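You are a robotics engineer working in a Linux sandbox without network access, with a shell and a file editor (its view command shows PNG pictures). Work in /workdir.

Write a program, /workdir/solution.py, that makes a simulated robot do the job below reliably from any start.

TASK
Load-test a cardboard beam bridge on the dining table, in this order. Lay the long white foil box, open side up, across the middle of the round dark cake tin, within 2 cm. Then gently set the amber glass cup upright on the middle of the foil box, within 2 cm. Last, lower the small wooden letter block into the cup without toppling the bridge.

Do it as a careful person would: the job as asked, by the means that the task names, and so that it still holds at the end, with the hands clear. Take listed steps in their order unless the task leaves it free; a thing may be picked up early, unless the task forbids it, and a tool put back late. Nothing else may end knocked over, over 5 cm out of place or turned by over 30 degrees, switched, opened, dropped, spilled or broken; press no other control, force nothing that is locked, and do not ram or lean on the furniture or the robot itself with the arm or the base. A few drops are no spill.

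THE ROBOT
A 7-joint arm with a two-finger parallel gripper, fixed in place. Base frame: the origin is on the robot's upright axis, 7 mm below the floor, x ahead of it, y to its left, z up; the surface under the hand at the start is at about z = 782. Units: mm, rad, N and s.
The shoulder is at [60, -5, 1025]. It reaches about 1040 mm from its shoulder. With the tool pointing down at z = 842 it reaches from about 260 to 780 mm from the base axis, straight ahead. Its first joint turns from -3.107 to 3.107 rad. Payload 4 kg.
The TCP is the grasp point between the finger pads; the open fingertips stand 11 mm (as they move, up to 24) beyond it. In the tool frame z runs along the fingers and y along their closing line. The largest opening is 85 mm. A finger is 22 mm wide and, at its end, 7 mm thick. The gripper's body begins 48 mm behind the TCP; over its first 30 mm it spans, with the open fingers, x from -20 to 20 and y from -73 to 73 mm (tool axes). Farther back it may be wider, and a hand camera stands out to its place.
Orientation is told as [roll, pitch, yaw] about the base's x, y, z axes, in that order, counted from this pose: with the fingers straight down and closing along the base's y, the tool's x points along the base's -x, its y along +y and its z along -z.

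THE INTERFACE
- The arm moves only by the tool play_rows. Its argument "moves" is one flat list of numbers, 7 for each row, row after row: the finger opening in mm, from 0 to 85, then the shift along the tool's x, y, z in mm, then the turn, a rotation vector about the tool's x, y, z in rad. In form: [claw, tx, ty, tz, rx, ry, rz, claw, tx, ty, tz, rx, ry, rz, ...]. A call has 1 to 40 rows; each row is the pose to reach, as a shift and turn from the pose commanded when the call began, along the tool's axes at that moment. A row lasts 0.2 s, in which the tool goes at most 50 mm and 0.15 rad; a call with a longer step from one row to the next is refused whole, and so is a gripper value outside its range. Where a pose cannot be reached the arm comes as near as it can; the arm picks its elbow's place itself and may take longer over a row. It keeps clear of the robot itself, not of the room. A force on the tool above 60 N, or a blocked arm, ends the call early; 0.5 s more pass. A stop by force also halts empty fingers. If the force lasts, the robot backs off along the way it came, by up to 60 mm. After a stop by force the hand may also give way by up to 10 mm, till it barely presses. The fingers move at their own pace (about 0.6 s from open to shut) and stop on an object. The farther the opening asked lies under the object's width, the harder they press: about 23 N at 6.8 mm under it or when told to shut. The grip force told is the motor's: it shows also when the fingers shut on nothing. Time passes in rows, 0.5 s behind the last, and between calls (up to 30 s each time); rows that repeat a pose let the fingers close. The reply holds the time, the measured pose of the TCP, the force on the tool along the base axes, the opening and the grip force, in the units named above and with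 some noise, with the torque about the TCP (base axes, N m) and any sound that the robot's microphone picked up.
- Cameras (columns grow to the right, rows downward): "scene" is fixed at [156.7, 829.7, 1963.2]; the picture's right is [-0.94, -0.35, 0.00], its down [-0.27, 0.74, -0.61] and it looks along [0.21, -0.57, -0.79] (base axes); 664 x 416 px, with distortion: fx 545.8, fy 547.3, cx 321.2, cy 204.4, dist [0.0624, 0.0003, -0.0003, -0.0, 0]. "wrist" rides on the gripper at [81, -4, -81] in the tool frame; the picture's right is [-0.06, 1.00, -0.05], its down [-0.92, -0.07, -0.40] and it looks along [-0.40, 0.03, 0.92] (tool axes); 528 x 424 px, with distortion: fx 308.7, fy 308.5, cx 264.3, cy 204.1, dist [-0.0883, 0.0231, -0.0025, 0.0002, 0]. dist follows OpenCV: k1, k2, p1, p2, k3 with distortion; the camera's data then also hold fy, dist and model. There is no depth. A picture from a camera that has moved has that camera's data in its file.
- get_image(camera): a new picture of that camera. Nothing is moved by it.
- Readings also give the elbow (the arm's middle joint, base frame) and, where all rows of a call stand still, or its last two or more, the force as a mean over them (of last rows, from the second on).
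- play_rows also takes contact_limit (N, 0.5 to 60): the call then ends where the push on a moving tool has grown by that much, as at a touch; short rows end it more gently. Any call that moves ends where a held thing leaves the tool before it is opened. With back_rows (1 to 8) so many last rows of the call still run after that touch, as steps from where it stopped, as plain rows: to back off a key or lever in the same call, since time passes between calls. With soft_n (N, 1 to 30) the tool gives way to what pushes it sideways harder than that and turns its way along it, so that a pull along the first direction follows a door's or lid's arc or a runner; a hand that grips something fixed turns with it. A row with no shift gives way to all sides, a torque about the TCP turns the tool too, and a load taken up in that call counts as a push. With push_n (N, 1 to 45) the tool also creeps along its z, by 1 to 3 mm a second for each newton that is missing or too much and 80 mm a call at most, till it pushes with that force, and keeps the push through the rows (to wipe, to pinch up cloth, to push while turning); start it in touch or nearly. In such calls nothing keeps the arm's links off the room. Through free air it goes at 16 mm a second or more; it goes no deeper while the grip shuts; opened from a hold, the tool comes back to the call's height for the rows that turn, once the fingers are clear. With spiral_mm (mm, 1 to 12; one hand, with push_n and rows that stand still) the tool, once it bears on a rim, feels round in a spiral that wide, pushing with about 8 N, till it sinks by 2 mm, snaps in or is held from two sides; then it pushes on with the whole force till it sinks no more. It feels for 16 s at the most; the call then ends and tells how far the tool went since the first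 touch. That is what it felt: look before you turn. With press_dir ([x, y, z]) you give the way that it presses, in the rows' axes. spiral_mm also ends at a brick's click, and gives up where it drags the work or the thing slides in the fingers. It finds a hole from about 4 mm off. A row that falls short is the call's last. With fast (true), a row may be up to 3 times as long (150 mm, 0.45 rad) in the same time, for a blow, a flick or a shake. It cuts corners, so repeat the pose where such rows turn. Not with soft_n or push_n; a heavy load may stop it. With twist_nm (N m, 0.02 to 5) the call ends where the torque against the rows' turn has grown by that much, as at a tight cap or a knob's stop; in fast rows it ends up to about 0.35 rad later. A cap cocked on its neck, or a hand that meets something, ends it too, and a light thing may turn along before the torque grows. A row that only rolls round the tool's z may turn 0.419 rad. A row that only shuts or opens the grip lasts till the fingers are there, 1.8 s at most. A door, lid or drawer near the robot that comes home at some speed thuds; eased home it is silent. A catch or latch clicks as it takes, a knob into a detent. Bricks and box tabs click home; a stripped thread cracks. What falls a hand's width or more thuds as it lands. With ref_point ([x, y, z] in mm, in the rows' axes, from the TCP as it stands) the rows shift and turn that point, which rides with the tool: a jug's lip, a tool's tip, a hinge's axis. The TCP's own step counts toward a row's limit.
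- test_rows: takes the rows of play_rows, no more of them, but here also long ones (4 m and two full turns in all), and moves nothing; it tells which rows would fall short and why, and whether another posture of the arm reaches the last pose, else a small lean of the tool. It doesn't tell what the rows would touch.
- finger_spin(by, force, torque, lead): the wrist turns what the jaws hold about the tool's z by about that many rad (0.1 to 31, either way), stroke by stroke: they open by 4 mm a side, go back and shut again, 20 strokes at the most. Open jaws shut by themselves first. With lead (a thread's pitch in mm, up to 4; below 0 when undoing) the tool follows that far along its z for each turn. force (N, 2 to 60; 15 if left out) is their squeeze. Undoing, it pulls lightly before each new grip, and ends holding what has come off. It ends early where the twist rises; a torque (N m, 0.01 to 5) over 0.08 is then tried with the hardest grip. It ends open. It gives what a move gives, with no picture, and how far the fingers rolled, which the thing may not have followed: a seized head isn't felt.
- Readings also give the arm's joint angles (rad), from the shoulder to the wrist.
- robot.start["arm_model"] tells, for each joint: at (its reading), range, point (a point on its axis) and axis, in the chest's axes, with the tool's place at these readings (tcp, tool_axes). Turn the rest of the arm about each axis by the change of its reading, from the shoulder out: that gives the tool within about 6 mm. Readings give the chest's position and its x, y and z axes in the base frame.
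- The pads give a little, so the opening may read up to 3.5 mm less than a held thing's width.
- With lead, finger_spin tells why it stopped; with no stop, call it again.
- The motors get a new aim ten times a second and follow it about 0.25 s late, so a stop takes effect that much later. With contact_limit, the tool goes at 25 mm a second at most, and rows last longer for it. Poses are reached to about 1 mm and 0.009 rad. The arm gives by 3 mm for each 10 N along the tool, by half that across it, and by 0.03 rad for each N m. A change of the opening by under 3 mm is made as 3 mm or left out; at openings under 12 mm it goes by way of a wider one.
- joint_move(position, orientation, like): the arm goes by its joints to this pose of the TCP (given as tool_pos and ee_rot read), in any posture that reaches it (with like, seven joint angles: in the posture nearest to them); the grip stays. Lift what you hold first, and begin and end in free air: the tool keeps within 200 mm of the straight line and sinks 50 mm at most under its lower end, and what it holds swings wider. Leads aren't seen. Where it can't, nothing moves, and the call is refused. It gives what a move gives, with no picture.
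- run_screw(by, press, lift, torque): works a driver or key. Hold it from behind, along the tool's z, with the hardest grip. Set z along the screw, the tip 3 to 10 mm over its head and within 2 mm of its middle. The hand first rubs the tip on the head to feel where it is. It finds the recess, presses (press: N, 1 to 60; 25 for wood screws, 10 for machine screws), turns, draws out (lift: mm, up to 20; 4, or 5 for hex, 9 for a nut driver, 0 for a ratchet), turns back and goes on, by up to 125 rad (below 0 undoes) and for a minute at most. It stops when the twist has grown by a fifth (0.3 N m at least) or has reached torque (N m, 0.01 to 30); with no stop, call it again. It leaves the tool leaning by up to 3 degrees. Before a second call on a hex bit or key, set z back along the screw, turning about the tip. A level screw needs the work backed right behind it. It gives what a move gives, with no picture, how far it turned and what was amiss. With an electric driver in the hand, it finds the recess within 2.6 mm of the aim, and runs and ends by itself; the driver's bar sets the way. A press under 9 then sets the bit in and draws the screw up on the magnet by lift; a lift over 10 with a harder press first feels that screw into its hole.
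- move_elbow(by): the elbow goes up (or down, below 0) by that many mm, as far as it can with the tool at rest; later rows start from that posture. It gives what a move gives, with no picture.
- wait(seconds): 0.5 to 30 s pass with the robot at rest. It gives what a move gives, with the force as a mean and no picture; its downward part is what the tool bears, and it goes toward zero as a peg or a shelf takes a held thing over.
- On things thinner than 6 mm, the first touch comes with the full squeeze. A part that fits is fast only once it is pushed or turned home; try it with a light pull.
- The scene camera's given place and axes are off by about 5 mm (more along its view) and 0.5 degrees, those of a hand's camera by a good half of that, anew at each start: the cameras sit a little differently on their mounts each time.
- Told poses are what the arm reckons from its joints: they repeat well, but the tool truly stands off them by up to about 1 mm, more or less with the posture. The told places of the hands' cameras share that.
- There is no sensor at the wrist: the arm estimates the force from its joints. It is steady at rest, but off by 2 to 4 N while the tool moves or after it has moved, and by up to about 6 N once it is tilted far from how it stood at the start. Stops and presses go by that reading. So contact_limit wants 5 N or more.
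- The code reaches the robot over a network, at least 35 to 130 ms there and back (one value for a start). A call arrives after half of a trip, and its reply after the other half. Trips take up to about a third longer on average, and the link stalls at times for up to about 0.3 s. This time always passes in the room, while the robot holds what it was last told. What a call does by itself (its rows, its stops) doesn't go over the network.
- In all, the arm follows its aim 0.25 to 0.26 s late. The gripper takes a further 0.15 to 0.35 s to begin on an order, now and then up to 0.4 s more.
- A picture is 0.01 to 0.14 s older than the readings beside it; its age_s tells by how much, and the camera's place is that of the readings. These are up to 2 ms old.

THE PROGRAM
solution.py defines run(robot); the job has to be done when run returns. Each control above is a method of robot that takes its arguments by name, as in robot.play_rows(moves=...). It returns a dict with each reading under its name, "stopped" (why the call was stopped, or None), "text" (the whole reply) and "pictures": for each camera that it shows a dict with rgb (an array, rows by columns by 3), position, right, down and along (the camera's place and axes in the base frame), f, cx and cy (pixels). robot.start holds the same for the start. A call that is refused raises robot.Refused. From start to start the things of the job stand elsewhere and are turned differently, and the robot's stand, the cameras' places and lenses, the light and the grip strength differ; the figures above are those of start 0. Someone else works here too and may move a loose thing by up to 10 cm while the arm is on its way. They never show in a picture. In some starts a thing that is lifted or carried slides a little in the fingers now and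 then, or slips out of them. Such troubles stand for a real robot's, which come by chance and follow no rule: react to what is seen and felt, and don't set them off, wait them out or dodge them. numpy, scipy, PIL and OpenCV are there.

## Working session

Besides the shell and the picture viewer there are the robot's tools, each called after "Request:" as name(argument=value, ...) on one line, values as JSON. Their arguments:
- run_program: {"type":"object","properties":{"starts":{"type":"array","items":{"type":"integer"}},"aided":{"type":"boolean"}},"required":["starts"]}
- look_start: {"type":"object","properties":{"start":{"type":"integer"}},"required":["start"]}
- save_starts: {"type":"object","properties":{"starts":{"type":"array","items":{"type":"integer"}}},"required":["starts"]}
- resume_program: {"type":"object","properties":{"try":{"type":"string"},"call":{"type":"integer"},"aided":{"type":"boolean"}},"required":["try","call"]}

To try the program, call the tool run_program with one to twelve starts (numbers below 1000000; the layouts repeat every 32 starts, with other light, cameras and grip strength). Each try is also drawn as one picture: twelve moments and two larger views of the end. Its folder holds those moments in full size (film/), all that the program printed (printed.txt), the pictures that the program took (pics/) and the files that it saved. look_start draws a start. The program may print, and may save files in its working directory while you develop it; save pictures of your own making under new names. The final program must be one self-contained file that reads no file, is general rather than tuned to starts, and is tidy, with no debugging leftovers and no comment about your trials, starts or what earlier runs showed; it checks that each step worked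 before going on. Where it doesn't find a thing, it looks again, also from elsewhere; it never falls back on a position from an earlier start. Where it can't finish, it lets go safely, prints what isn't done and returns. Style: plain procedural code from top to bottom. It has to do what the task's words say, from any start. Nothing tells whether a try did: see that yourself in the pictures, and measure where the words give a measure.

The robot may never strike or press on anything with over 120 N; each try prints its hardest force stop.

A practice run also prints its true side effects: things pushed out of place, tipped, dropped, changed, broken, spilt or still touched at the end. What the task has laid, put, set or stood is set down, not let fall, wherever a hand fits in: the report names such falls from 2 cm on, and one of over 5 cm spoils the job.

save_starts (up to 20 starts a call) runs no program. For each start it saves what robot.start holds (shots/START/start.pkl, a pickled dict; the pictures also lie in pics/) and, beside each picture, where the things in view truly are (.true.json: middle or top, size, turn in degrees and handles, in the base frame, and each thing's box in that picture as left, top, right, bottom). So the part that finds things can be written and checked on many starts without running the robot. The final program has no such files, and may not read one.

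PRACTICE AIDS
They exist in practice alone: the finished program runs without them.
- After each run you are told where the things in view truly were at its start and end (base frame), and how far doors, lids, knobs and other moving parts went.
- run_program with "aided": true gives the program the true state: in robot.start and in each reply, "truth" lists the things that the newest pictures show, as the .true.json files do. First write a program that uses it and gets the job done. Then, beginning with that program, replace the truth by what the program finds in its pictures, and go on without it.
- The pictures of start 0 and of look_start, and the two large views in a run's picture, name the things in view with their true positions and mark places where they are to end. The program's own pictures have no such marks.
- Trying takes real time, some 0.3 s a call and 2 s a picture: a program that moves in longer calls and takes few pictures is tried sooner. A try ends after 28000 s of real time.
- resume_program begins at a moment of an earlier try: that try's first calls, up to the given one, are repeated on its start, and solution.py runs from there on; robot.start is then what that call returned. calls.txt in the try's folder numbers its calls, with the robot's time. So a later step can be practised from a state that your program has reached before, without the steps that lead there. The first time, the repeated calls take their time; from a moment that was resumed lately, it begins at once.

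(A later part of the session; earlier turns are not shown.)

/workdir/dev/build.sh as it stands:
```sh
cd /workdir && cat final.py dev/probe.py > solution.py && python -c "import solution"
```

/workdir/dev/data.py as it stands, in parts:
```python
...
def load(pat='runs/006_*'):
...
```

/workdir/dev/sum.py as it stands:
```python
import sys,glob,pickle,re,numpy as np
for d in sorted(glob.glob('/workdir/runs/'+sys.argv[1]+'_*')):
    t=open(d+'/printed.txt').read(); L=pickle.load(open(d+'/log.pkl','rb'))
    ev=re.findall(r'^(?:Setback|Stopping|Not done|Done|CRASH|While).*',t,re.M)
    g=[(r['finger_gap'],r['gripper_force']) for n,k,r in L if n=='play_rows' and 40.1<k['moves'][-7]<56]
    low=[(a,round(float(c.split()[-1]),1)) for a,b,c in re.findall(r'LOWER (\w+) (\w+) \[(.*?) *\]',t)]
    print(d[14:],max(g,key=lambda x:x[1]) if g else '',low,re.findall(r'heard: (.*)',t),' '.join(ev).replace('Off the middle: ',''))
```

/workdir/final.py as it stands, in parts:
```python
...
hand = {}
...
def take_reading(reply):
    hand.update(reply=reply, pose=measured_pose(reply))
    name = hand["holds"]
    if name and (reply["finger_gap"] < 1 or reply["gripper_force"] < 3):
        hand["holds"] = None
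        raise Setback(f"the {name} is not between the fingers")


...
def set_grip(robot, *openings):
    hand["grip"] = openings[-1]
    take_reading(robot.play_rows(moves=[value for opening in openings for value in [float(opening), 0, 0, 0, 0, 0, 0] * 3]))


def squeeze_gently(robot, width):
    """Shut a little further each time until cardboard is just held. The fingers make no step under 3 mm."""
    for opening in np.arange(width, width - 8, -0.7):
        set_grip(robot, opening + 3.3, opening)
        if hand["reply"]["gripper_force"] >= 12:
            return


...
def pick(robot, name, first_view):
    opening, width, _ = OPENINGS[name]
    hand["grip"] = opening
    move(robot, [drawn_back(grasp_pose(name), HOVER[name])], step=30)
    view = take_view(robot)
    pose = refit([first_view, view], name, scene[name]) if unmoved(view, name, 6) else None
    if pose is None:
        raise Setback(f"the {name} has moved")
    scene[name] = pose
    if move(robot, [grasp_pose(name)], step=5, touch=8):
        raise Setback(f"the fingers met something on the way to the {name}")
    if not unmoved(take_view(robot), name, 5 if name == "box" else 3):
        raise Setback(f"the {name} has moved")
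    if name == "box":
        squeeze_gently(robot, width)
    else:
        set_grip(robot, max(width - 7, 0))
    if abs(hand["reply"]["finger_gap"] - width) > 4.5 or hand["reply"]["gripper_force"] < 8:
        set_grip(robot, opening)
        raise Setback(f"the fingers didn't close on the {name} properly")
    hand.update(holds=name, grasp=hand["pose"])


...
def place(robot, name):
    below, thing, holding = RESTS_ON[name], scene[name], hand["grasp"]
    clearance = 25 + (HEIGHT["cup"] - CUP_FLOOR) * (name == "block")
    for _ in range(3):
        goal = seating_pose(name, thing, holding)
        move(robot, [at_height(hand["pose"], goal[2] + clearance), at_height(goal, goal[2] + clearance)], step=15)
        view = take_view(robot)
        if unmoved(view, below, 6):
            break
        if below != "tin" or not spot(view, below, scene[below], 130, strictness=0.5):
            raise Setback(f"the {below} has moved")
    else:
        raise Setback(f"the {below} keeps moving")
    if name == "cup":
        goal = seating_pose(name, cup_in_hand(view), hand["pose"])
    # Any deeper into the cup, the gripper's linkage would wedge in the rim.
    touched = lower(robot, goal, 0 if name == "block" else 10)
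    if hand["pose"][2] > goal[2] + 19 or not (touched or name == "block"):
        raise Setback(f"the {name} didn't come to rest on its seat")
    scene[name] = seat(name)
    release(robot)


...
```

Request:
run_program(starts=[14,21,22,27,29,32,33,34,53,54,31,16], aided=true)

```text
start 14: the program crashed; ended at 31 s after 11 calls; force stops 0; side effects: foil box is still touched; picture: runs/014_start14/film.png
truly, at the start (base frame, mm): kitchen foil box middle [544.0, 74.0, 801.0], turned -101.0 degrees; cake tin middle [527.0, 439.0, 809.0], turned 180.0 degrees; ribbed glass cup middle [687.0, -17.0, 818.0], turned -102.0 degrees; letter block middle [660.0, 184.0, 795.0], turned 120.0 degrees; wooden place mat middle [620.0, 90.0, 775.0], turned -84.0 degrees
truly, at the end (base frame, mm): kitchen foil box middle [545.0, 74.0, 801.0], turned -101.0 degrees; cake tin middle [527.0, 439.0, 809.0], turned 180.0 degrees; ribbed glass cup middle [687.0, -16.0, 818.0], turned -102.0 degrees; letter block middle [661.0, 184.0, 795.0], turned 120.0 degrees; wooden place mat middle [621.0, 90.0, 774.0], turned -84.0 degrees; preserve jar middle [562.0, -241.0, 832.0], turned -33.0 degrees; table runner middle [912.0, 157.0, 769.0], its own corners [[697.0, 567.0, 712.0], [777.0, -286.0, 726.0], [1124.0, -249.0, 718.0], [1045.0, 600.0, 720.0]], 91% lying open; near chair middle [560.0, 122.0, 420.0], turned 96.0 degrees; patterned vase middle [948.0, 145.0, 893.0], turned -64.0 degrees
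truly, parts that move: right table leaf slides from 0 (shut) to 250 (open) mm: 0 at the start, 0 to 0 on the way, 0 at the end
Traceback (most recent call last):
  File "solution.py", line 683, in run
    try: move(robot,[g],step=8)
         ~~~~^^^^^^^^^^^^^^^^^^
  File "solution.py", line 395, in move
    raise Setback("the arm fell short of its goal")
<run_path>.Setback: the arm fell short of its goal

During handling of the above exception, another exception occurred:

Traceback (most recent call last):
  File "solution.py", line 684, in run
    except Setback: s+='LEFT2'; move(robot,[g],step=8)
                                ~~~~^^^^^^^^^^^^^^^^^^
  File "solution.py", line 395, in move
    raise Setback("the arm fell short of its goal")
<run_path>.Setback: the arm fell short of its goal

start 21: the program ran to its end; ended at 40 s after 18 calls; force stops 0; side effects: foil box is still touched; picture: runs/014_start21/film.png
truly, at the start (base frame, mm): kitchen foil box middle [471.0, 69.0, 795.0], turned -97.0 degrees; cake tin middle [511.0, 423.0, 803.0], turned -175.0 degrees; ribbed glass cup middle [622.0, -18.0, 812.0], turned -103.0 degrees; letter block middle [598.0, 180.0, 788.0], turned -52.0 degrees
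truly, at the end (base frame, mm): kitchen foil box middle [470.0, 68.0, 795.0], turned -97.0 degrees; cake tin middle [511.0, 423.0, 803.0], turned -175.0 degrees; ribbed glass cup middle [622.0, -18.0, 812.0], turned -103.0 degrees; letter block middle [598.0, 180.0, 788.0], turned -52.0 degrees; wooden place mat middle [552.0, 88.0, 768.0], turned -85.0 degrees; gas cylinder middle [553.0, -245.0, 933.0], turned 4.0 degrees; near chair middle [492.0, 120.0, 414.0], turned 95.0 degrees; table runner middle [845.0, 150.0, 763.0], its own corners [[636.0, 567.0, 707.0], [704.0, -296.0, 721.0], [1051.0, -264.0, 712.0], [984.0, 597.0, 715.0]], 93% lying open; right table leaf middle [827.0, -118.0, 727.0], slid to 0.0 (shut 0.0, open 250.0); patterned vase middle [881.0, 138.0, 882.0], turned -65.0 degrees
truly, parts that move: right table leaf slides from 0 (shut) to 250 (open) mm: 0 at the start, 0 to 0 on the way, 0 at the end
Fmax 71.4 | 48.0:48.5,0.1 | 47.6:47.5,3.1->3.1 up29 t0 | 47.2:48.0,1.6->1.7 up26 t0 | 46.8:47.5,5.9->5.3 up29 t0

start 22: the program ran to its end; ended at 37 s after 15 calls; force stops 0; side effects: foil box is still touched; picture: runs/014_start22/film.png
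truly, at the start (base frame, mm): kitchen foil box middle [553.0, -47.0, 805.0], turned 73.0 degrees; cake tin middle [602.0, 345.0, 814.0], turned 17.0 degrees; ribbed glass cup middle [676.0, -149.0, 823.0], turned -112.0 degrees; letter block middle [668.0, 50.0, 799.0], turned 16.0 degrees
truly, at the end (base frame, mm): kitchen foil box middle [553.0, -47.0, 806.0], turned 73.0 degrees; cake tin middle [602.0, 345.0, 814.0], turned 17.0 degrees; ribbed glass cup middle [676.0, -149.0, 823.0], turned -112.0 degrees; letter block middle [668.0, 50.0, 799.0], turned 16.0 degrees; wooden place mat middle [627.0, -33.0, 779.0], turned -94.0 degrees; table runner middle [926.0, -14.0, 774.0], its own corners [[781.0, 424.0, 717.0], [721.0, -430.0, 731.0], [1069.0, -450.0, 722.0], [1129.0, 401.0, 725.0]], 91% lying open; near chair middle [573.0, 8.0, 425.0], turned 86.0 degrees; patterned vase middle [960.0, -32.0, 890.0], turned -74.0 degrees
truly, parts that move: right table leaf slides from 0 (shut) to 250 (open) mm: 0 at the start, 0 to 0 on the way, 0 at the end
Fmax 64.6 | 48.0:48.4,0.0 | 47.6:48.0,3.4->4.2 up29 t0 | 47.2:48.0,0.4 | 46.8:47.5,5.1->5.6 up29 t0

start 27: the program ran to its end; ended at 33 s after 18 calls; force stops 0; side effects: foil box is still touched; picture: runs/014_start27/film.png
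truly, at the start (base frame, mm): kitchen foil box middle [538.0, -31.0, 795.0], turned 5.0 degrees; cake tin middle [630.0, 328.0, 804.0], turned 94.0 degrees; ribbed glass cup middle [669.0, -146.0, 812.0], turned -113.0 degrees; letter block middle [677.0, 49.0, 789.0], turned -171.0 degrees; gas cylinder middle [546.0, -362.0, 934.0], turned -48.0 degrees; wooden place mat middle [619.0, -35.0, 769.0], turned -95.0 degrees
truly, at the end (base frame, mm): kitchen foil box middle [542.0, -31.0, 795.0], turned 5.0 degrees; cake tin middle [630.0, 328.0, 804.0], turned 94.0 degrees; ribbed glass cup middle [669.0, -146.0, 812.0], turned -113.0 degrees; letter block middle [677.0, 49.0, 789.0], turned -171.0 degrees; wooden place mat middle [619.0, -35.0, 769.0], turned -95.0 degrees; gas cylinder middle [546.0, -362.0, 934.0], turned -48.0 degrees; near chair middle [566.0, 8.0, 415.0], turned 85.0 degrees; table runner middle [919.0, -25.0, 763.0], its own corners [[786.0, 416.0, 706.0], [701.0, -432.0, 720.0], [1048.0, -462.0, 712.0], [1134.0, 381.0, 714.0]], 91% lying open; patterned vase middle [952.0, -44.0, 888.0], turned -75.0 degrees
truly, parts that move: right table leaf slides from 0 (shut) to 250 (open) mm: 0 at the start, 0 to 0 on the way, 0 at the end
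Fmax 75.0 | 48.0:48.4,0.1 | 47.6:48.0,3.1->3.2 up28 t2 | 47.2:48.0,1.0->0.0 up0 t0 | 46.8:47.6,6.0->5.3 up30 t0

start 29: the program ran to its end; ended at 27 s after 15 calls; force stops 0; side effects: foil box is still touched; picture: runs/014_start29/film.png
truly, at the start (base frame, mm): kitchen foil box middle [505.0, -100.0, 805.0], turned -107.0 degrees; cake tin middle [622.0, 202.0, 813.0], turned -113.0 degrees; ribbed glass cup middle [631.0, -219.0, 822.0], turned -114.0 degrees; letter block middle [625.0, -22.0, 798.0], turned -55.0 degrees; soy sauce bottle middle [456.0, -405.0, 870.0], turned -73.0 degrees; wooden place mat middle [586.0, -99.0, 778.0], turned -96.0 degrees
truly, at the end (base frame, mm): kitchen foil box middle [504.0, -99.0, 805.0], turned -107.0 degrees; cake tin middle [622.0, 202.0, 813.0], turned -113.0 degrees; ribbed glass cup middle [631.0, -219.0, 822.0], turned -114.0 degrees; letter block middle [625.0, -22.0, 798.0], turned -55.0 degrees; wooden place mat middle [586.0, -99.0, 778.0], turned -96.0 degrees; soy sauce bottle middle [456.0, -405.0, 870.0], turned -73.0 degrees; near chair middle [533.0, -56.0, 424.0], turned 84.0 degrees; table runner middle [886.0, -94.0, 773.0], its own corners [[761.0, 351.0, 716.0], [661.0, -500.0, 730.0], [1008.0, -536.0, 721.0], [1108.0, 311.0, 724.0]], 91% lying open; patterned vase middle [918.0, -114.0, 891.0], turned -76.0 degrees
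truly, parts that move: right table leaf slides from 0 (shut) to 250 (open) mm: 0 at the start, 0 to 0 on the way, 0 at the end
Fmax 66.2 | 48.0:48.2,0.1 | 47.6:47.9,0.0 | 47.2:47.5,3.6->3.3 up30 t0 | 46.8:47.5,6.2->5.7 up29 t1

start 32: the program ran to its end; ended at 30 s after 18 calls; force stops 0; side effects: foil box is still touched; picture: runs/014_start32/film.png
truly, at the start (base frame, mm): kitchen foil box middle [477.0, -51.0, 811.0], turned -106.0 degrees; cake tin middle [548.0, 326.0, 819.0], turned 20.0 degrees; ribbed glass cup middle [605.0, -151.0, 828.0], turned -110.0 degrees; letter block middle [602.0, 49.0, 805.0], turned 159.0 degrees; wooden place mat middle [546.0, -40.0, 785.0], turned -92.0 degrees; preserve jar middle [453.0, -362.0, 842.0], turned -161.0 degrees
truly, at the end (base frame, mm): kitchen foil box middle [477.0, -51.0, 811.0], turned -106.0 degrees; cake tin middle [548.0, 326.0, 819.0], turned 20.0 degrees; ribbed glass cup middle [605.0, -151.0, 828.0], turned -110.0 degrees; letter block middle [601.0, 49.0, 805.0], turned 159.0 degrees; wooden place mat middle [546.0, -40.0, 785.0], turned -92.0 degrees; table runner middle [845.0, -15.0, 779.0], its own corners [[690.0, 421.0, 722.0], [648.0, -435.0, 737.0], [997.0, -448.0, 728.0], [1039.0, 405.0, 730.0]], 91% lying open; near chair middle [491.0, 0.0, 431.0], turned 88.0 degrees; patterned vase middle [879.0, -32.0, 903.0], turned -72.0 degrees
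truly, parts that move: right table leaf slides from 0 (shut) to 250 (open) mm: 0 at the start, 0 to 0 on the way, 0 at the end
Fmax 62.5 | 48.0:48.4,0.0 | 47.6:47.5,1.8->1.6 up28 t4 | 47.2:48.0,1.2->0.3 up0 t0 | 46.8:47.5,4.9->4.9 up30 t0

start 33: the program ran to its end; ended at 26 s after 15 calls; force stops 0; side effects: foil box is still touched; picture: runs/014_start33/film.png
truly, at the start (base frame, mm): kitchen foil box middle [525.0, -13.0, 807.0], turned -97.0 degrees; cake tin middle [607.0, 377.0, 816.0], turned -179.0 degrees; ribbed glass cup middle [664.0, -105.0, 824.0], turned -107.0 degrees; letter block middle [636.0, 101.0, 801.0], turned 38.0 degrees; preserve jar middle [577.0, -308.0, 844.0], turned -116.0 degrees; wooden place mat middle [603.0, 15.0, 781.0], turned -89.0 degrees
truly, at the end (base frame, mm): kitchen foil box middle [526.0, -12.0, 807.0], turned -97.0 degrees; cake tin middle [607.0, 377.0, 816.0], turned -179.0 degrees; ribbed glass cup middle [664.0, -105.0, 824.0], turned -107.0 degrees; letter block middle [636.0, 101.0, 801.0], turned 38.0 degrees; wooden place mat middle [603.0, 15.0, 781.0], turned -89.0 degrees; preserve jar middle [577.0, -308.0, 844.0], turned -116.0 degrees; near chair middle [546.0, 52.0, 427.0], turned 91.0 degrees; table runner middle [900.0, 55.0, 776.0], its own corners [[723.0, 489.0, 721.0], [725.0, -380.0, 735.0], [1074.0, -375.0, 726.0], [1072.0, 492.0, 729.0]], 93% lying open; patterned vase middle [935.0, 40.0, 892.0], turned -70.0 degrees
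truly, parts that move: right table leaf slides from 0 (shut) to 250 (open) mm: 0 at the start, 0 to 0 on the way, 0 at the end
Fmax 55.6 | 48.0:48.5,0.1 | 47.6:48.0,3.2->2.9 up31 t0 | 47.2:48.0,0.6 | 46.8:47.5,5.7->5.3 up28 t0

start 34: the program ran to its end; ended at 36 s after 18 calls; force stops 0; side effects: foil box is still touched; picture: runs/014_start34/film.png
truly, at the start (base frame, mm): kitchen foil box middle [492.0, 62.0, 797.0], turned -93.0 degrees; cake tin middle [535.0, 429.0, 806.0], turned 19.0 degrees; ribbed glass cup middle [637.0, -23.0, 814.0], turned -105.0 degrees; letter block middle [615.0, 164.0, 791.0], turned 161.0 degrees; gas cylinder middle [499.0, -239.0, 936.0], turned -86.0 degrees
truly, at the end (base frame, mm): kitchen foil box middle [492.0, 62.0, 797.0], turned -93.0 degrees; cake tin middle [535.0, 429.0, 806.0], turned 19.0 degrees; ribbed glass cup middle [637.0, -23.0, 814.0], turned -105.0 degrees; letter block middle [615.0, 164.0, 791.0], turned 161.0 degrees; wooden place mat middle [578.0, 86.0, 771.0], turned -87.0 degrees; gas cylinder middle [499.0, -239.0, 936.0], turned -86.0 degrees; near chair middle [520.0, 120.0, 417.0], turned 93.0 degrees; table runner middle [874.0, 138.0, 765.0], its own corners [[679.0, 558.0, 709.0], [716.0, -298.0, 723.0], [1064.0, -279.0, 714.0], [1028.0, 574.0, 717.0]], 92% lying open; patterned vase middle [909.0, 124.0, 884.0], turned -67.0 degrees
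truly, parts that move: right table leaf slides from 0 (shut) to 250 (open) mm: 0 at the start, 0 to 0 on the way, 0 at the end
Fmax 61.5 | 48.0:48.3,0.1 | 47.6:47.7,2.5->2.7 up30 t1 | 47.2:47.7,2.3->1.9 up27 t0 | 46.8:47.7,5.5->6.0 up28 t0

start 53: the program ran to its end; ended at 25 s after 14 calls; force stops 0; side effects: foil box is still touched; picture: runs/014_start53/film.png
truly, at the start (base frame, mm): kitchen foil box middle [471.0, 69.0, 795.0], turned -97.0 degrees; cake tin middle [511.0, 423.0, 803.0], turned -175.0 degrees; ribbed glass cup middle [622.0, -18.0, 812.0], turned -103.0 degrees; letter block middle [598.0, 180.0, 788.0], turned -52.0 degrees; gas cylinder middle [553.0, -245.0, 933.0], turned 4.0 degrees
truly, at the end (base frame, mm): kitchen foil box middle [472.0, 68.0, 795.0], turned -97.0 degrees; cake tin middle [511.0, 423.0, 803.0], turned -175.0 degrees; ribbed glass cup middle [622.0, -18.0, 812.0], turned -103.0 degrees; letter block middle [598.0, 180.0, 788.0], turned -52.0 degrees; wooden place mat middle [552.0, 88.0, 768.0], turned -85.0 degrees; gas cylinder middle [553.0, -245.0, 933.0], turned 4.0 degrees; near chair middle [492.0, 120.0, 414.0], turned 95.0 degrees; table runner middle [845.0, 150.0, 762.0], its own corners [[636.0, 563.0, 706.0], [704.0, -291.0, 720.0], [1051.0, -259.0, 711.0], [984.0, 591.0, 714.0]], 91% lying open; right table leaf middle [827.0, -118.0, 727.0], slid to 0.0 (shut 0.0, open 250.0); patterned vase middle [881.0, 138.0, 882.0], turned -65.0 degrees
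truly, parts that move: right table leaf slides from 0 (shut) to 250 (open) mm: 0 at the start, 0 to 0 on the way, 0 at the end
Fmax 42.9 | 48.0:48.4,0.7 | 47.6:48.0,2.4->1.7 up28 t0 | 47.2:47.6,5.4->4.5 up28 t0

start 54: the program ran to its end; ended at 52 s after 25 calls; force stops 0; side effects: foil box is still touched; picture: runs/014_start54/film.png
truly, at the start (base frame, mm): kitchen foil box middle [553.0, -47.0, 805.0], turned 73.0 degrees; cake tin middle [602.0, 345.0, 814.0], turned 17.0 degrees; ribbed glass cup middle [676.0, -148.0, 823.0], turned -112.0 degrees; letter block middle [668.0, 50.0, 799.0], turned 16.0 degrees
truly, at the end (base frame, mm): kitchen foil box middle [560.0, -50.0, 805.0], turned 73.0 degrees; cake tin middle [602.0, 345.0, 814.0], turned 17.0 degrees; ribbed glass cup middle [677.0, -149.0, 822.0], turned -112.0 degrees; letter block middle [669.0, 50.0, 799.0], turned 16.0 degrees; wooden place mat middle [628.0, -33.0, 779.0], turned -94.0 degrees; near chair middle [573.0, 8.0, 425.0], turned 86.0 degrees; table runner middle [926.0, -14.0, 774.0], its own corners [[781.0, 424.0, 717.0], [721.0, -430.0, 731.0], [1069.0, -450.0, 722.0], [1129.0, 401.0, 725.0]], 91% lying open; patterned vase middle [960.0, -32.0, 890.0], turned -74.0 degrees
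truly, parts that move: right table leaf slides from 0 (shut) to 250 (open) mm: 0 at the start, 0 to 0 on the way, 0 at the end
Fmax 16.2 | 48.0:48.4,0.1 | 47.6:48.4,0.0 | 47.2:48.0,1.0->0.0 up0 t0 | 46.8:48.0,1.5->0.0 up0 t0 | 46.4:48.0,2.2LEFT->0.1 up0 t0LEFT2 | 46.0:73.2,9.3LEFT->0.1 up0 t0LEFT2

start 31: the program ran to its end; ended at 27 s after 15 calls; force stops 0; side effects: foil box is still touched; picture: runs/014_start31/film.png
truly, at the start (base frame, mm): kitchen foil box middle [489.0, 69.0, 802.0], turned -93.0 degrees; cake tin middle [500.0, 446.0, 810.0], turned -105.0 degrees; ribbed glass cup middle [629.0, -8.0, 819.0], turned -105.0 degrees; letter block middle [591.0, 189.0, 795.0], turned 123.0 degrees; preserve jar middle [527.0, -233.0, 838.0], turned 120.0 degrees; wooden place mat middle [562.0, 96.0, 775.0], turned -87.0 degrees
truly, at the end (base frame, mm): kitchen foil box middle [490.0, 69.0, 802.0], turned -93.0 degrees; cake tin middle [500.0, 446.0, 810.0], turned -105.0 degrees; ribbed glass cup middle [629.0, -8.0, 819.0], turned -105.0 degrees; letter block middle [591.0, 189.0, 795.0], turned 123.0 degrees; wooden place mat middle [562.0, 96.0, 775.0], turned -87.0 degrees; preserve jar middle [527.0, -233.0, 838.0], turned 120.0 degrees; near chair middle [503.0, 130.0, 421.0], turned 93.0 degrees; table runner middle [857.0, 150.0, 770.0], its own corners [[660.0, 567.0, 713.0], [702.0, -286.0, 727.0], [1050.0, -265.0, 718.0], [1009.0, 585.0, 721.0]], 91% lying open; right table leaf middle [830.0, -118.0, 734.0], slid to 0.0 (shut 0.0, open 250.0); patterned vase middle [892.0, 136.0, 890.0], turned -67.0 degrees
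truly, parts that move: right table leaf slides from 0 (shut) to 250 (open) mm: 0 at the start, 0 to 0 on the way, 0 at the end
Fmax 46.1 | 48.0:48.1,0.0 | 47.6:48.1,0.0 | 47.2:47.6,3.1->2.7 up30 t0 | 46.8:47.6,4.8->4.6 up29 t1

start 16: the program ran to its end; ended at 42 s after 22 calls; force stops 0; side effects: foil box is still touched; picture: runs/014_start16/film.png
truly, at the start (base frame, mm): kitchen foil box middle [503.0, -24.0, 810.0], turned -84.0 degrees; cake tin middle [550.0, 351.0, 819.0], turned -112.0 degrees; ribbed glass cup middle [637.0, -121.0, 827.0], turned -109.0 degrees; letter block middle [611.0, 83.0, 804.0], turned 71.0 degrees
truly, at the end (base frame, mm): kitchen foil box middle [502.0, -24.0, 810.0], turned -84.0 degrees; cake tin middle [550.0, 351.0, 819.0], turned -112.0 degrees; ribbed glass cup middle [637.0, -121.0, 827.0], turned -109.0 degrees; letter block middle [611.0, 83.0, 804.0], turned 71.0 degrees; wooden place mat middle [576.0, -11.0, 784.0], turned -91.0 degrees; essence bottle middle [500.0, -349.0, 827.0], turned 167.0 degrees; near chair middle [520.0, 28.0, 430.0], turned 89.0 degrees; table runner middle [875.0, 20.0, 778.0], its own corners [[711.0, 452.0, 722.0], [686.0, -403.0, 736.0], [1035.0, -409.0, 727.0], [1060.0, 443.0, 730.0]], 91% lying open; patterned vase middle [909.0, 4.0, 903.0], turned -71.0 degrees
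truly, parts that move: right table leaf slides from 0 (shut) to 250 (open) mm: 0 at the start, 0 to 0 on the way, 0 at the end
Fmax 58.1 | 48.0:48.3,0.1 | 47.6:47.6,2.8->1.8 up29 t0 | 47.2:47.9,1.3->0.7 up29 t0 | 46.8:47.6,4.3->4.4 up28 t0 | 46.4:47.6,6.1->6.4 up29 t0
```

```bash
cd /workdir && cat runs/014_start14/calls.txt; cat runs/014_start54/calls.txt | tail -16; ls runs/014_start14/film runs/014_start14/pics runs/014_start54/film; cat runs/014_start14/pics/$(ls runs/014_start14/pics | grep 'wrist.json' | tail -1)
```

```text
1 2.0 s play_rows
2 4.3 s play_rows
3 18.3 s joint_move
4 21.1 s play_rows
5 23.0 s play_rows
6 25.2 s play_rows
7 27.0 s play_rows
8 28.1 s play_rows
9 28.2 s get_image
10 29.6 s play_rows
11 31.1 s play_rows
10 22.3 s get_image
11 23.7 s play_rows
12 25.4 s play_rows
13 26.6 s play_rows
14 26.8 s get_image
15 28.2 s play_rows
16 30.6 s play_rows
17 31.6 s play_rows
18 31.7 s get_image
19 33.2 s play_rows
20 34.9 s play_rows
21 47.1 s play_rows
22 48.3 s play_rows
23 48.5 s get_image
24 49.9 s play_rows
25 51.5 s play_rows
runs/014_start14/film:
00_0s.png
01_0s.png
02_18s.png
03_18s.png
04_18s.png
05_25s.png
06_25s.png
07_31s.png
08_31s.png
09_31s.png
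10_31s.png
11_31s.png

runs/014_start14/pics:
000_scene.json
000_scene.png
000_wrist.json
000_wrist.png
011_wrist.json
011_wrist.png

runs/014_start54/film:
00_0s.png
01_6s.png
02_6s.png
03_11s.png
04_18s.png
05_18s.png
06_24s.png
07_24s.png
08_31s.png
09_47s.png
10_47s.png
11_52s.png
{"position": [521.9, -5.2, 917.3], "right": [-0.994, 0.1037, -0.0347], "down": [0.0732, 0.867, 0.4929], "along": [0.0811, 0.4874, -0.8694], "f": 333.2, "cx": 251.0, "cy": 218.9, "fy": 333.9, "dist": [-0.1126, 0.0283, 0.0006, -0.0009, 0], "model": "radial", "age_s": 0.043}
```

View /workdir/runs/014_start14/film.png

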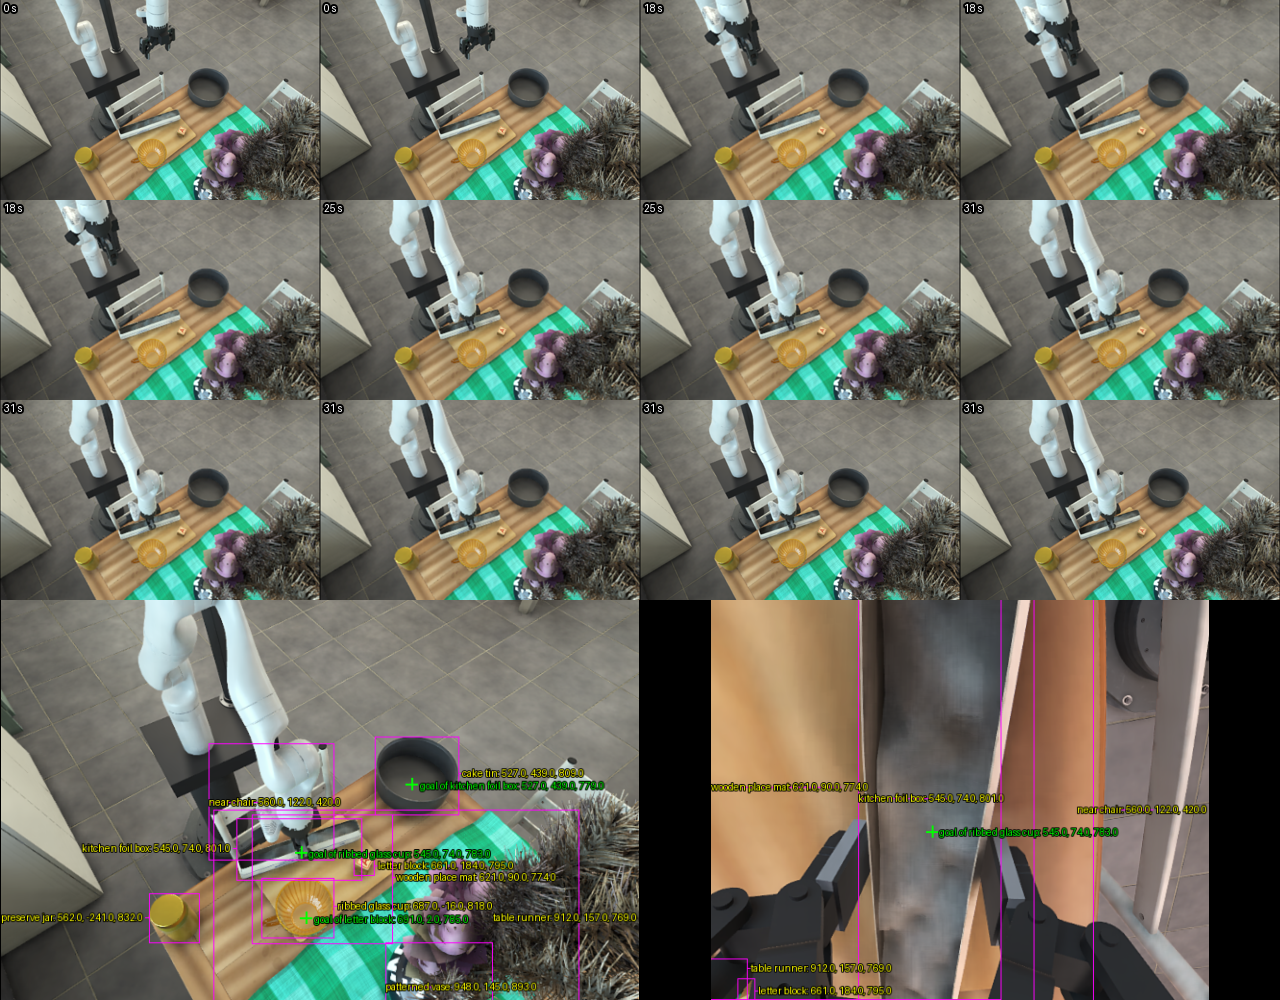

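```bash
cd /workdir && python - <<'E'
s=open('final.py').read()
s=s.replace('''reply["gripper_force"] < 3):
        hand["holds"] = None''','''reply["gripper_force"] < 1.5):
        hand["holds"] = None''')
s=s.replace('''    for opening in np.arange(width, width - 8, -0.7):
        set_grip(robot, opening + 3.3, opening)
        if hand["reply"]["gripper_force"] >= 12:''','''    for opening in np.arange(width + 1.6, width - 6, -0.4):
        set_grip(robot, opening + 5, opening)
        if hand["reply"]["gripper_force"] >= 4.3:''')
s=s.replace('''hand["reply"]["gripper_force"] < 8:''','''hand["reply"]["gripper_force"] < 4:''')
s=s.replace('''not (touched or name == "block"):''','''(name == "cup" and not touched):''')
open('final.py','w').write(s)
E
sh dev/build.sh; sed -n 303,314p final.py
```

```text
def centred_box(view, box):
    """The box's pose, slid along its length to lie midway between the ends of its two white side walls."""
    along = np.arange(-240.0, 241.0)
    stripes = np.stack(np.broadcast_arrays(along[:, None], [-21, -19, -17, -10, 10, 17, 19, 21], 47.0), -1)
    light = sample(view, "light", placed(box, stripes)).T
    contrast = np.minimum(light[:3].max(0) - light[3], light[5:].max(0) - light[4])
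    walled = np.nan_to_num(np.clip(contrast, 0, 0.5))
    template = np.clip((148 - np.abs(np.arange(-170, 171))) / 8, -1, 1)
    return np.r_[placed(box, [np.correlate(walled, template).argmax() - 70, 0, 0]), box[3:]]


def spot(view, name, guess, span, strictness=1.0):
```

Request:
run_program(starts=[14,21,22,27,29,32,33,34,53,54,23,16], aided=true)

```text
start 14: the program ran to its end; ended at 514 s after 231 calls; force stops 0; side effects: foil box was dropped, not set down; kitchen foil box was let fall 8 cm into its place; picture: runs/015_start14/film.png
truly, at the start (base frame, mm): kitchen foil box middle [544.0, 74.0, 801.0], turned -101.0 degrees; cake tin middle [527.0, 439.0, 809.0], turned 180.0 degrees; ribbed glass cup middle [687.0, -17.0, 818.0], turned -102.0 degrees; letter block middle [660.0, 184.0, 795.0], turned 120.0 degrees; wooden place mat middle [620.0, 90.0, 775.0], turned -84.0 degrees
truly, at the end (base frame, mm): kitchen foil box middle [538.0, 292.0, 798.0], turned -15.0 degrees; cake tin middle [527.0, 442.0, 809.0], turned 180.0 degrees; ribbed glass cup middle [687.0, -16.0, 818.0], turned -102.0 degrees; letter block middle [660.0, 184.0, 795.0], turned 120.0 degrees; wooden place mat middle [620.0, 91.0, 775.0], turned -84.0 degrees; table runner middle [912.0, 157.0, 769.0], its own corners [[697.0, 567.0, 712.0], [777.0, -286.0, 726.0], [1124.0, -249.0, 718.0], [1045.0, 600.0, 720.0]], 91% lying open; patterned vase middle [948.0, 145.0, 893.0], turned -64.0 degrees

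start 21: the program ran to its end; ended at 157 s after 65 calls; force stops 0; side effects: none; picture: runs/015_start21/film.png
truly, at the start (base frame, mm): kitchen foil box middle [471.0, 69.0, 795.0], turned -97.0 degrees; cake tin middle [511.0, 423.0, 803.0], turned -175.0 degrees; ribbed glass cup middle [622.0, -18.0, 812.0], turned -103.0 degrees; letter block middle [598.0, 180.0, 788.0], turned -52.0 degrees
truly, at the end (base frame, mm): kitchen foil box middle [512.0, 425.0, 864.0], turned 43.0 degrees; cake tin middle [511.0, 423.0, 803.0], turned -175.0 degrees; ribbed glass cup middle [516.0, 433.0, 929.0], turned 43.0 degrees; letter block middle [502.0, 421.0, 911.0], turned -48.0 degrees
truly, parts that move: right table leaf slides from 0 (shut) to 250 (open) mm: 0 at the start, 0 to 0 on the way, 0 at the end; left table leaf slides from 0 (shut) to 250 (open) mm: 0 at the start, 0 to 0 on the way, 0 at the end

start 22: the program ran to its end; ended at 179 s after 77 calls; force stops 0; side effects: none; picture: runs/015_start22/film.png
truly, at the start (base frame, mm): kitchen foil box middle [553.0, -47.0, 805.0], turned 73.0 degrees; cake tin middle [602.0, 345.0, 814.0], turned 17.0 degrees; ribbed glass cup middle [676.0, -149.0, 823.0], turned -112.0 degrees; letter block middle [668.0, 50.0, 799.0], turned 16.0 degrees
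truly, at the end (base frame, mm): kitchen foil box middle [601.0, 343.0, 876.0], turned -148.0 degrees; cake tin middle [602.0, 345.0, 814.0], turned 17.0 degrees; ribbed glass cup middle [609.0, 348.0, 941.0], turned 32.0 degrees; letter block middle [594.0, 340.0, 922.0], turned 32.0 degrees

start 27: the program ran to its end; ended at 148 s after 64 calls; force stops 0; side effects: none; picture: runs/015_start27/film.png
truly, at the start (base frame, mm): kitchen foil box middle [538.0, -31.0, 795.0], turned 5.0 degrees; cake tin middle [630.0, 328.0, 804.0], turned 94.0 degrees; ribbed glass cup middle [669.0, -146.0, 812.0], turned -113.0 degrees; letter block middle [677.0, 49.0, 789.0], turned -171.0 degrees; gas cylinder middle [546.0, -362.0, 934.0], turned -48.0 degrees; wooden place mat middle [619.0, -35.0, 769.0], turned -95.0 degrees
truly, at the end (base frame, mm): kitchen foil box middle [634.0, 329.0, 865.0], turned 30.0 degrees; cake tin middle [630.0, 328.0, 804.0], turned 94.0 degrees; ribbed glass cup middle [643.0, 335.0, 930.0], turned 29.0 degrees; letter block middle [628.0, 329.0, 912.0], turned -152.0 degrees

start 29: the program ran to its end; ended at 156 s after 69 calls; force stops 0; side effects: none; picture: runs/015_start29/film.png
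truly, at the start (base frame, mm): kitchen foil box middle [505.0, -100.0, 805.0], turned -107.0 degrees; cake tin middle [622.0, 202.0, 813.0], turned -113.0 degrees; ribbed glass cup middle [631.0, -219.0, 822.0], turned -114.0 degrees; letter block middle [625.0, -22.0, 798.0], turned -55.0 degrees; soy sauce bottle middle [456.0, -405.0, 870.0], turned -73.0 degrees; wooden place mat middle [586.0, -99.0, 778.0], turned -96.0 degrees
truly, at the end (base frame, mm): kitchen foil box middle [624.0, 203.0, 875.0], turned 19.0 degrees; cake tin middle [622.0, 202.0, 813.0], turned -113.0 degrees; ribbed glass cup middle [632.0, 207.0, 940.0], turned 19.0 degrees; letter block middle [615.0, 201.0, 921.0], turned 18.0 degrees; dried grass bouquet middle [904.0, -113.0, 1133.0], turned -96.0 degrees
truly, parts that move: left table leaf slides from 0 (shut) to 250 (open) mm: 0 at the start, 0 to 0 on the way, 0 at the end

start 32: the program ran to its end; ended at 152 s after 65 calls; force stops 0; side effects: none; picture: runs/015_start32/film.png
truly, at the start (base frame, mm): kitchen foil box middle [477.0, -51.0, 811.0], turned -106.0 degrees; cake tin middle [548.0, 326.0, 819.0], turned 20.0 degrees; ribbed glass cup middle [605.0, -151.0, 828.0], turned -110.0 degrees; letter block middle [602.0, 49.0, 805.0], turned 159.0 degrees; wooden place mat middle [546.0, -40.0, 785.0], turned -92.0 degrees; preserve jar middle [453.0, -362.0, 842.0], turned -161.0 degrees
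truly, at the end (base frame, mm): kitchen foil box middle [548.0, 326.0, 881.0], turned 34.0 degrees; cake tin middle [548.0, 326.0, 819.0], turned 20.0 degrees; ribbed glass cup middle [556.0, 332.0, 946.0], turned 33.0 degrees; letter block middle [542.0, 324.0, 927.0], turned -146.0 degrees
truly, parts that move: left table leaf slides from 0 (shut) to 250 (open) mm: 0 at the start, 0 to 0 on the way, 0 at the end

start 33: the program ran to its end; ended at 149 s after 65 calls; force stops 0; side effects: none; picture: runs/015_start33/film.png
truly, at the start (base frame, mm): kitchen foil box middle [525.0, -13.0, 807.0], turned -97.0 degrees; cake tin middle [607.0, 377.0, 816.0], turned -179.0 degrees; ribbed glass cup middle [664.0, -105.0, 824.0], turned -107.0 degrees; letter block middle [636.0, 101.0, 801.0], turned 38.0 degrees; preserve jar middle [577.0, -308.0, 844.0], turned -116.0 degrees; wooden place mat middle [603.0, 15.0, 781.0], turned -89.0 degrees
truly, at the end (base frame, mm): kitchen foil box middle [608.0, 379.0, 878.0], turned 35.0 degrees; cake tin middle [607.0, 377.0, 816.0], turned -179.0 degrees; ribbed glass cup middle [616.0, 389.0, 943.0], turned 34.0 degrees; letter block middle [600.0, 379.0, 924.0], turned 34.0 degrees

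start 34: the program ran to its end; ended at 178 s after 76 calls; force stops 0; side effects: none; picture: runs/015_start34/film.png
truly, at the start (base frame, mm): kitchen foil box middle [492.0, 62.0, 797.0], turned -93.0 degrees; cake tin middle [535.0, 429.0, 806.0], turned 19.0 degrees; ribbed glass cup middle [637.0, -23.0, 814.0], turned -105.0 degrees; letter block middle [615.0, 164.0, 791.0], turned 161.0 degrees; gas cylinder middle [499.0, -239.0, 936.0], turned -86.0 degrees
truly, at the end (base frame, mm): kitchen foil box middle [537.0, 430.0, 867.0], turned 43.0 degrees; cake tin middle [535.0, 429.0, 806.0], turned 19.0 degrees; ribbed glass cup middle [538.0, 435.0, 932.0], turned 48.0 degrees; letter block middle [526.0, 422.0, 914.0], turned -132.0 degrees

start 53: the program ran to its end; ended at 146 s after 65 calls; force stops 0; side effects: none; picture: runs/015_start53/film.png
truly, at the start (base frame, mm): kitchen foil box middle [471.0, 69.0, 795.0], turned -97.0 degrees; cake tin middle [511.0, 423.0, 803.0], turned -175.0 degrees; ribbed glass cup middle [622.0, -18.0, 812.0], turned -103.0 degrees; letter block middle [598.0, 180.0, 788.0], turned -52.0 degrees; gas cylinder middle [553.0, -245.0, 933.0], turned 4.0 degrees
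truly, at the end (base frame, mm): kitchen foil box middle [510.0, 425.0, 864.0], turned 43.0 degrees; cake tin middle [511.0, 423.0, 803.0], turned -175.0 degrees; ribbed glass cup middle [513.0, 430.0, 929.0], turned 46.0 degrees; letter block middle [500.0, 417.0, 911.0], turned -42.0 degrees; dried grass bouquet middle [866.0, 135.0, 1127.0], turned -85.0 degrees
truly, parts that move: right table leaf slides from 0 (shut) to 250 (open) mm: 0 at the start, 0 to 0 on the way, 0 at the end; left table leaf slides from 0 (shut) to 250 (open) mm: 0 at the start, 0 to 0 on the way, 0 at the end

start 54: the program ran to its end; ended at 227 s after 103 calls; force stops 0; side effects: none; picture: runs/015_start54/film.png
truly, at the start (base frame, mm): kitchen foil box middle [553.0, -47.0, 805.0], turned 73.0 degrees; cake tin middle [602.0, 345.0, 814.0], turned 17.0 degrees; ribbed glass cup middle [676.0, -148.0, 823.0], turned -112.0 degrees; letter block middle [668.0, 50.0, 799.0], turned 16.0 degrees
truly, at the end (base frame, mm): kitchen foil box middle [601.0, 346.0, 876.0], turned -147.0 degrees; cake tin middle [602.0, 345.0, 814.0], turned 17.0 degrees; ribbed glass cup middle [612.0, 359.0, 941.0], turned 38.0 degrees; letter block middle [598.0, 351.0, 922.0], turned 38.0 degrees
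truly, parts that move: left table leaf slides from 0 (shut) to 250 (open) mm: 0 at the start, 0 to 0 on the way, 0 at the end

start 23: the program ran to its end; ended at 147 s after 64 calls; force stops 0; side effects: none; picture: runs/015_start23/film.png
truly, at the start (base frame, mm): kitchen foil box middle [476.0, 28.0, 812.0], turned -105.0 degrees; cake tin middle [511.0, 401.0, 821.0], turned -118.0 degrees; ribbed glass cup middle [612.0, -61.0, 829.0], turned -110.0 degrees; letter block middle [591.0, 134.0, 806.0], turned 73.0 degrees; preserve jar middle [458.0, -266.0, 848.0], turned -152.0 degrees; wooden place mat middle [556.0, 47.0, 786.0], turned -92.0 degrees
truly, at the end (base frame, mm): kitchen foil box middle [511.0, 402.0, 882.0], turned 42.0 degrees; cake tin middle [511.0, 401.0, 821.0], turned -118.0 degrees; ribbed glass cup middle [516.0, 407.0, 947.0], turned 42.0 degrees; letter block middle [503.0, 396.0, 929.0], turned 132.0 degrees
truly, parts that move: right table leaf slides from 0 (shut) to 250 (open) mm: 0 at the start, 0 to 0 on the way, 0 at the end; left table leaf slides from 0 (shut) to 250 (open) mm: 0 at the start, 0 to 0 on the way, 0 at the end

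start 16: the program ran to its end; ended at 154 s after 65 calls; force stops 0; side effects: none; picture: runs/015_start16/film.png
truly, at the start (base frame, mm): kitchen foil box middle [503.0, -24.0, 810.0], turned -84.0 degrees; cake tin middle [550.0, 351.0, 819.0], turned -112.0 degrees; ribbed glass cup middle [637.0, -121.0, 827.0], turned -109.0 degrees; letter block middle [611.0, 83.0, 804.0], turned 71.0 degrees
truly, at the end (base frame, mm): kitchen foil box middle [551.0, 352.0, 880.0], turned 36.0 degrees; cake tin middle [550.0, 351.0, 819.0], turned -112.0 degrees; ribbed glass cup middle [560.0, 363.0, 945.0], turned 40.0 degrees; letter block middle [547.0, 353.0, 927.0], turned 130.0 degrees
```

```bash
cd /workdir && python dev/sum.py 015 | cut -c1-700; cat > dev/grips.py <<'E'
import sys,glob,pickle
for d in sorted(glob.glob('/workdir/runs/'+sys.argv[1]+'_*')):
    L=pickle.load(open(d+'/log.pkl','rb'))
    s=d[14:]
    for i,(n,k,r) in enumerate(L):
        if n=='play_rows' and 40.1<k['moves'][-7]<48.1:
            m=k['moves']
            if not any(m[-6:]): s+=('\n    #%d'%i if m[-7]>47.9 else '')+f" {m[-7]:.1f}:{r['gripper_force']}"
            else: s+=f" ->{r['finger_gap']},{r['gripper_force']}"
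            if r['stopped']: s+='(L)' if 'left' in r['stopped'] else '(T)'
    print(s)
E
python dev/grips.py 015
```

```text
015_start14 (47.7, 6.9) [] [] Setback: the box is not between the fingers. Setback: the box is not between the fingers. Setback: the box is not between the fingers. Setback: the box is not between the fingers. Setback: the box is not between the fingers. Setback: the box is not between the fingers. Setback: the box is not between the fingers. Setback: the box is not between the fingers. Setback: the box is not between the fingers. Setback: the box is not between the fingers. Setback: the fingers met something on the way to the box. Setback: the fingers met something on the way to the box. Not done: placing the box, the cup, the block.
015_start16 (47.6, 5.3) [('box', -2.1), ('cup', 0.6), ('block', 4.6)] [] Done. box 1 mm, cup 6 mm, block 3 mm.
015_start21 (47.5, 5.7) [('box', -3.2), ('cup', 1.3), ('block', 0.1)] [] Done. box 2 mm, cup 1 mm, block 1 mm.
015_start22 (47.5, 5.9) [('box', -3.3), ('cup', -1.0), ('block', 0.7)] [] Setback: the block has moved. Done. box 2 mm, cup 2 mm, block 1 mm.
015_start23 (47.7, 5.2) [('box', -4.5), ('cup', -1.8), ('block', 1.4)] [] Done. box 3 mm, cup 2 mm, block 1 mm.
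015_start27 (47.6, 5.1) [('box', -3.2), ('cup', -0.7), ('block', 3.8)] [] Done. box 4 mm, cup 2 mm, block 3 mm.
015_start29 (47.5, 5.2) [('box', -7.8), ('cup', -0.4), ('block', 0.2)] [] Done. box 2 mm, cup 0 mm, block 1 mm.
015_start32 (47.5, 6.7) [('box', -3.6), ('cup', -2.4), ('block', -0.3)] [] Done. box 1 mm, cup 2 mm, block 2 mm.
015_start33 (47.5, 6.1) [('box', -2.3), ('cup', 0.2), ('block', -0.5)] [] Done. box 2 mm, cup 7 mm, block 1 mm.
015_start34 (47.7, 6.0) [('box', -3.1), ('cup', 1.4), ('block', 6.3)] [] Setback: the block has moved. Done. box 3 mm, cup 1 mm, block 1 mm.
015_start53 (47.6, 5.6) [('box', -4.0), ('cup', -1.9), ('block', 2.3)] [] Done. box 4 mm, cup 2 mm, block 1 mm.
015_start54 (47.6, 5.7) [('box', -3.9), ('cup', 0.2), ('block', 1.2)] [] Setback: the box is not between the fingers. Setback: the block has moved. Done. box 1 mm, cup 8 mm, block 3 mm.
015_start14
    #21 48.0:0.1 47.6:0.1 47.2:3.6 46.8:6.8 ->46.4,0.1 ->46.4,0.1 ->46.4,0.1
    #40 48.0:0.0 47.6:2.7 47.2:5.4 ->46.7,0.1 ->46.7,0.0 ->46.7,0.1
    #58 48.0:1.2 47.6:0.7 47.2:4.4 ->46.7,0.0 ->46.7,0.0 ->46.7,0.1
    #76 48.0:0.9 47.6:0.7 47.2:4.4 ->46.7,0.1 ->46.7,0.1 ->46.7,0.0
    #94 48.0:0.7 47.6:0.0 47.2:4.4 ->47.4,0.1 ->47.4,0.0 ->47.4,0.1
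    #112 48.0:0.1 47.6:0.0 47.2:4.1 46.8:6.9 ->46.4,0.2 ->46.4,0.2 ->46.4,0.0
    #131 48.0:0.1 47.6:3.0 47.2:1.3 46.8:5.1 ->46.7,0.0 ->46.7,0.0 ->46.7,0.1
    #150 48.0:0.3 47.6:0.0 47.2:4.5 ->46.7,0.1 ->46.7,0.1 ->46.7,0.0
    #168 48.0:0.9 47.6:0.5 47.2:4.4 ->46.7,0.1 ->46.7,0.0 ->46.7,0.2
    #186 48.0:0.3 47.6:0.2 47.2:4.2 46.8:6.7 ->46.4,0.1 ->46.4,0.0 ->46.4,0.1
015_start16
    #21 48.0:0.1 47.6:0.1 47.2:3.3 46.8:5.0 ->47.6,5.1 ->47.6,5.3 ->47.6,4.7(T)
015_start21
    #21 48.0:0.0 47.6:3.6 47.2:1.4 46.8:5.7 ->47.5,4.5 ->47.5,4.6 ->47.5,5.0(T)
015_start22
    #21 48.0:0.0 47.6:3.0 47.2:2.5 46.8:5.7 ->47.5,5.9 ->47.5,5.9 ->47.5,5.8(T)
015_start23
    #21 48.0:0.0 47.6:0.1 47.2:4.4 ->47.7,4.0 ->47.7,4.4 ->47.7,5.2(T)
015_start27
    #21 48.0:0.0 47.6:0.0 47.2:4.5 ->47.6,4.7 ->47.6,4.5 ->47.6,5.1(T)
015_start29
    #25 48.0:0.1 47.6:2.9 47.2:1.5 46.8:5.1 ->47.5,4.4 ->47.5,4.6 ->47.5,5.2
015_start32
    #21 48.0:0.0 47.6:0.1 47.2:3.2 46.8:6.7 ->47.5,6.0 ->47.5,5.9 ->47.5,5.9(T)
015_start33
    #21 48.0:0.0 47.6:0.1 47.2:3.5 46.8:5.9 ->47.5,5.7 ->47.5,6.1 ->47.5,5.9(T)
015_start34
    #21 48.0:0.0 47.6:0.1 47.2:3.4 46.8:5.7 ->47.7,5.8 ->47.7,6.0 ->47.7,5.8(T)
015_start53
    #21 48.0:0.1 47.6:0.2 47.2:2.9 46.8:4.7 ->47.6,5.0 ->47.6,4.7 ->47.6,5.6(T)
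015_start54
    #21 48.0:0.1 47.6:0.0 47.2:1.3 46.8:1.4 46.4:2.6 46.0:3.0 45.6:3.4 45.2:5.5 ->45.2,0.0(L) ->44.8,0.2 ->44.8,0.1
    #44 48.0:0.5 47.6:0.6 47.2:1.1 46.8:2.3 46.4:4.0 46.0:3.7 45.6:3.8 45.2:5.7 ->47.6,5.6 ->47.6,5.4 ->47.6,5.6(T)
```

```bash
cd /workdir && grep "picture" runs/015_start14/printed.txt | sed 's/tin:.*//' | awk '{k=$3$4$5$6$7; if(k!=p)print; p=k}'; grep -E "^#(15|24|25|26) " runs/015_start14/printed.txt; cat > solution.py <<'E'
import numpy as np, cv2
def g(robot,a,dz,n):
    m=[]
    for i in range(n): m+=[a,0,0,-dz*(i+1)/n,0,0,0]
    r=robot.play_rows(moves=m)
    t=[(x['centre'],x.get('tilt')) for x in robot.get_image(camera='wrist')['truth'] if 'foil' in x['name']]
    print(a,dz,r['time_s'],r['finger_gap'],r['gripper_force'],r['tool_pos'],r['ft_force'],t,(r['stopped'] or '')[:40],*[l for l in r['text'].split('\n') if l.startswith('heard')])
def run(robot):
    g(robot,46.8,0,1); g(robot,46.8,10,3); g(robot,46.8,0,10); g(robot,46.8,10,1); g(robot,46.8,0,10); g(robot,46.8,15,1); g(robot,46.8,15,1);g(robot,46.8,0,10)
E
```

```text
#4 picture box:[544.0, 74.0, 801.0] -101.0 0 
#29 picture box:[543.0, 95.0, 801.0] -93.0 0 
#47 picture box:[546.0, 95.0, 801.0] -92.0 0 
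#65 picture box:[544.0, 94.0, 801.0] -92.0 0 
#83 picture box:[545.0, 94.0, 801.0] -91.0 0 
#101 picture box:[544.0, 94.0, 801.0] -91.0 0 
#120 picture box:[545.0, 91.0, 801.0] -91.0 0 
#139 picture box:[547.0, 92.0, 801.0] -90.0 0 
#157 picture box:[549.0, 91.0, 801.0] -91.0 0 
#175 picture box:[548.0, 92.0, 801.0] -91.0 0 
#194 picture box:[538.0, 292.0, 798.0] -15.0 1 
#15 play 44.5 [544.5, 71.8, 806.5] [0.0, 0.002, 1.377] F [0.6, 0.8, 0.1] g 85.1 0.1 j7 -1.85 
#24 play 63.5 [544.2, 72.2, 806.7] [0.0, 0.002, 1.377] F [1.0, 1.5, -0.2] g 47.7 6.8 j7 -1.852 
#25 play 70.5 [529.3, 440.6, 903.1] [0.0, 0.002, -2.381] F [1.6, -3.3, -0.5] g 46.4 0.1 j7 -0.187 
#26 play 72.2 [528.6, 441.3, 964.4] [0.0, 0.004, -2.382] F [2.3, 0.4, -0.9] g 46.4 0.1 j7 -0.157 
```

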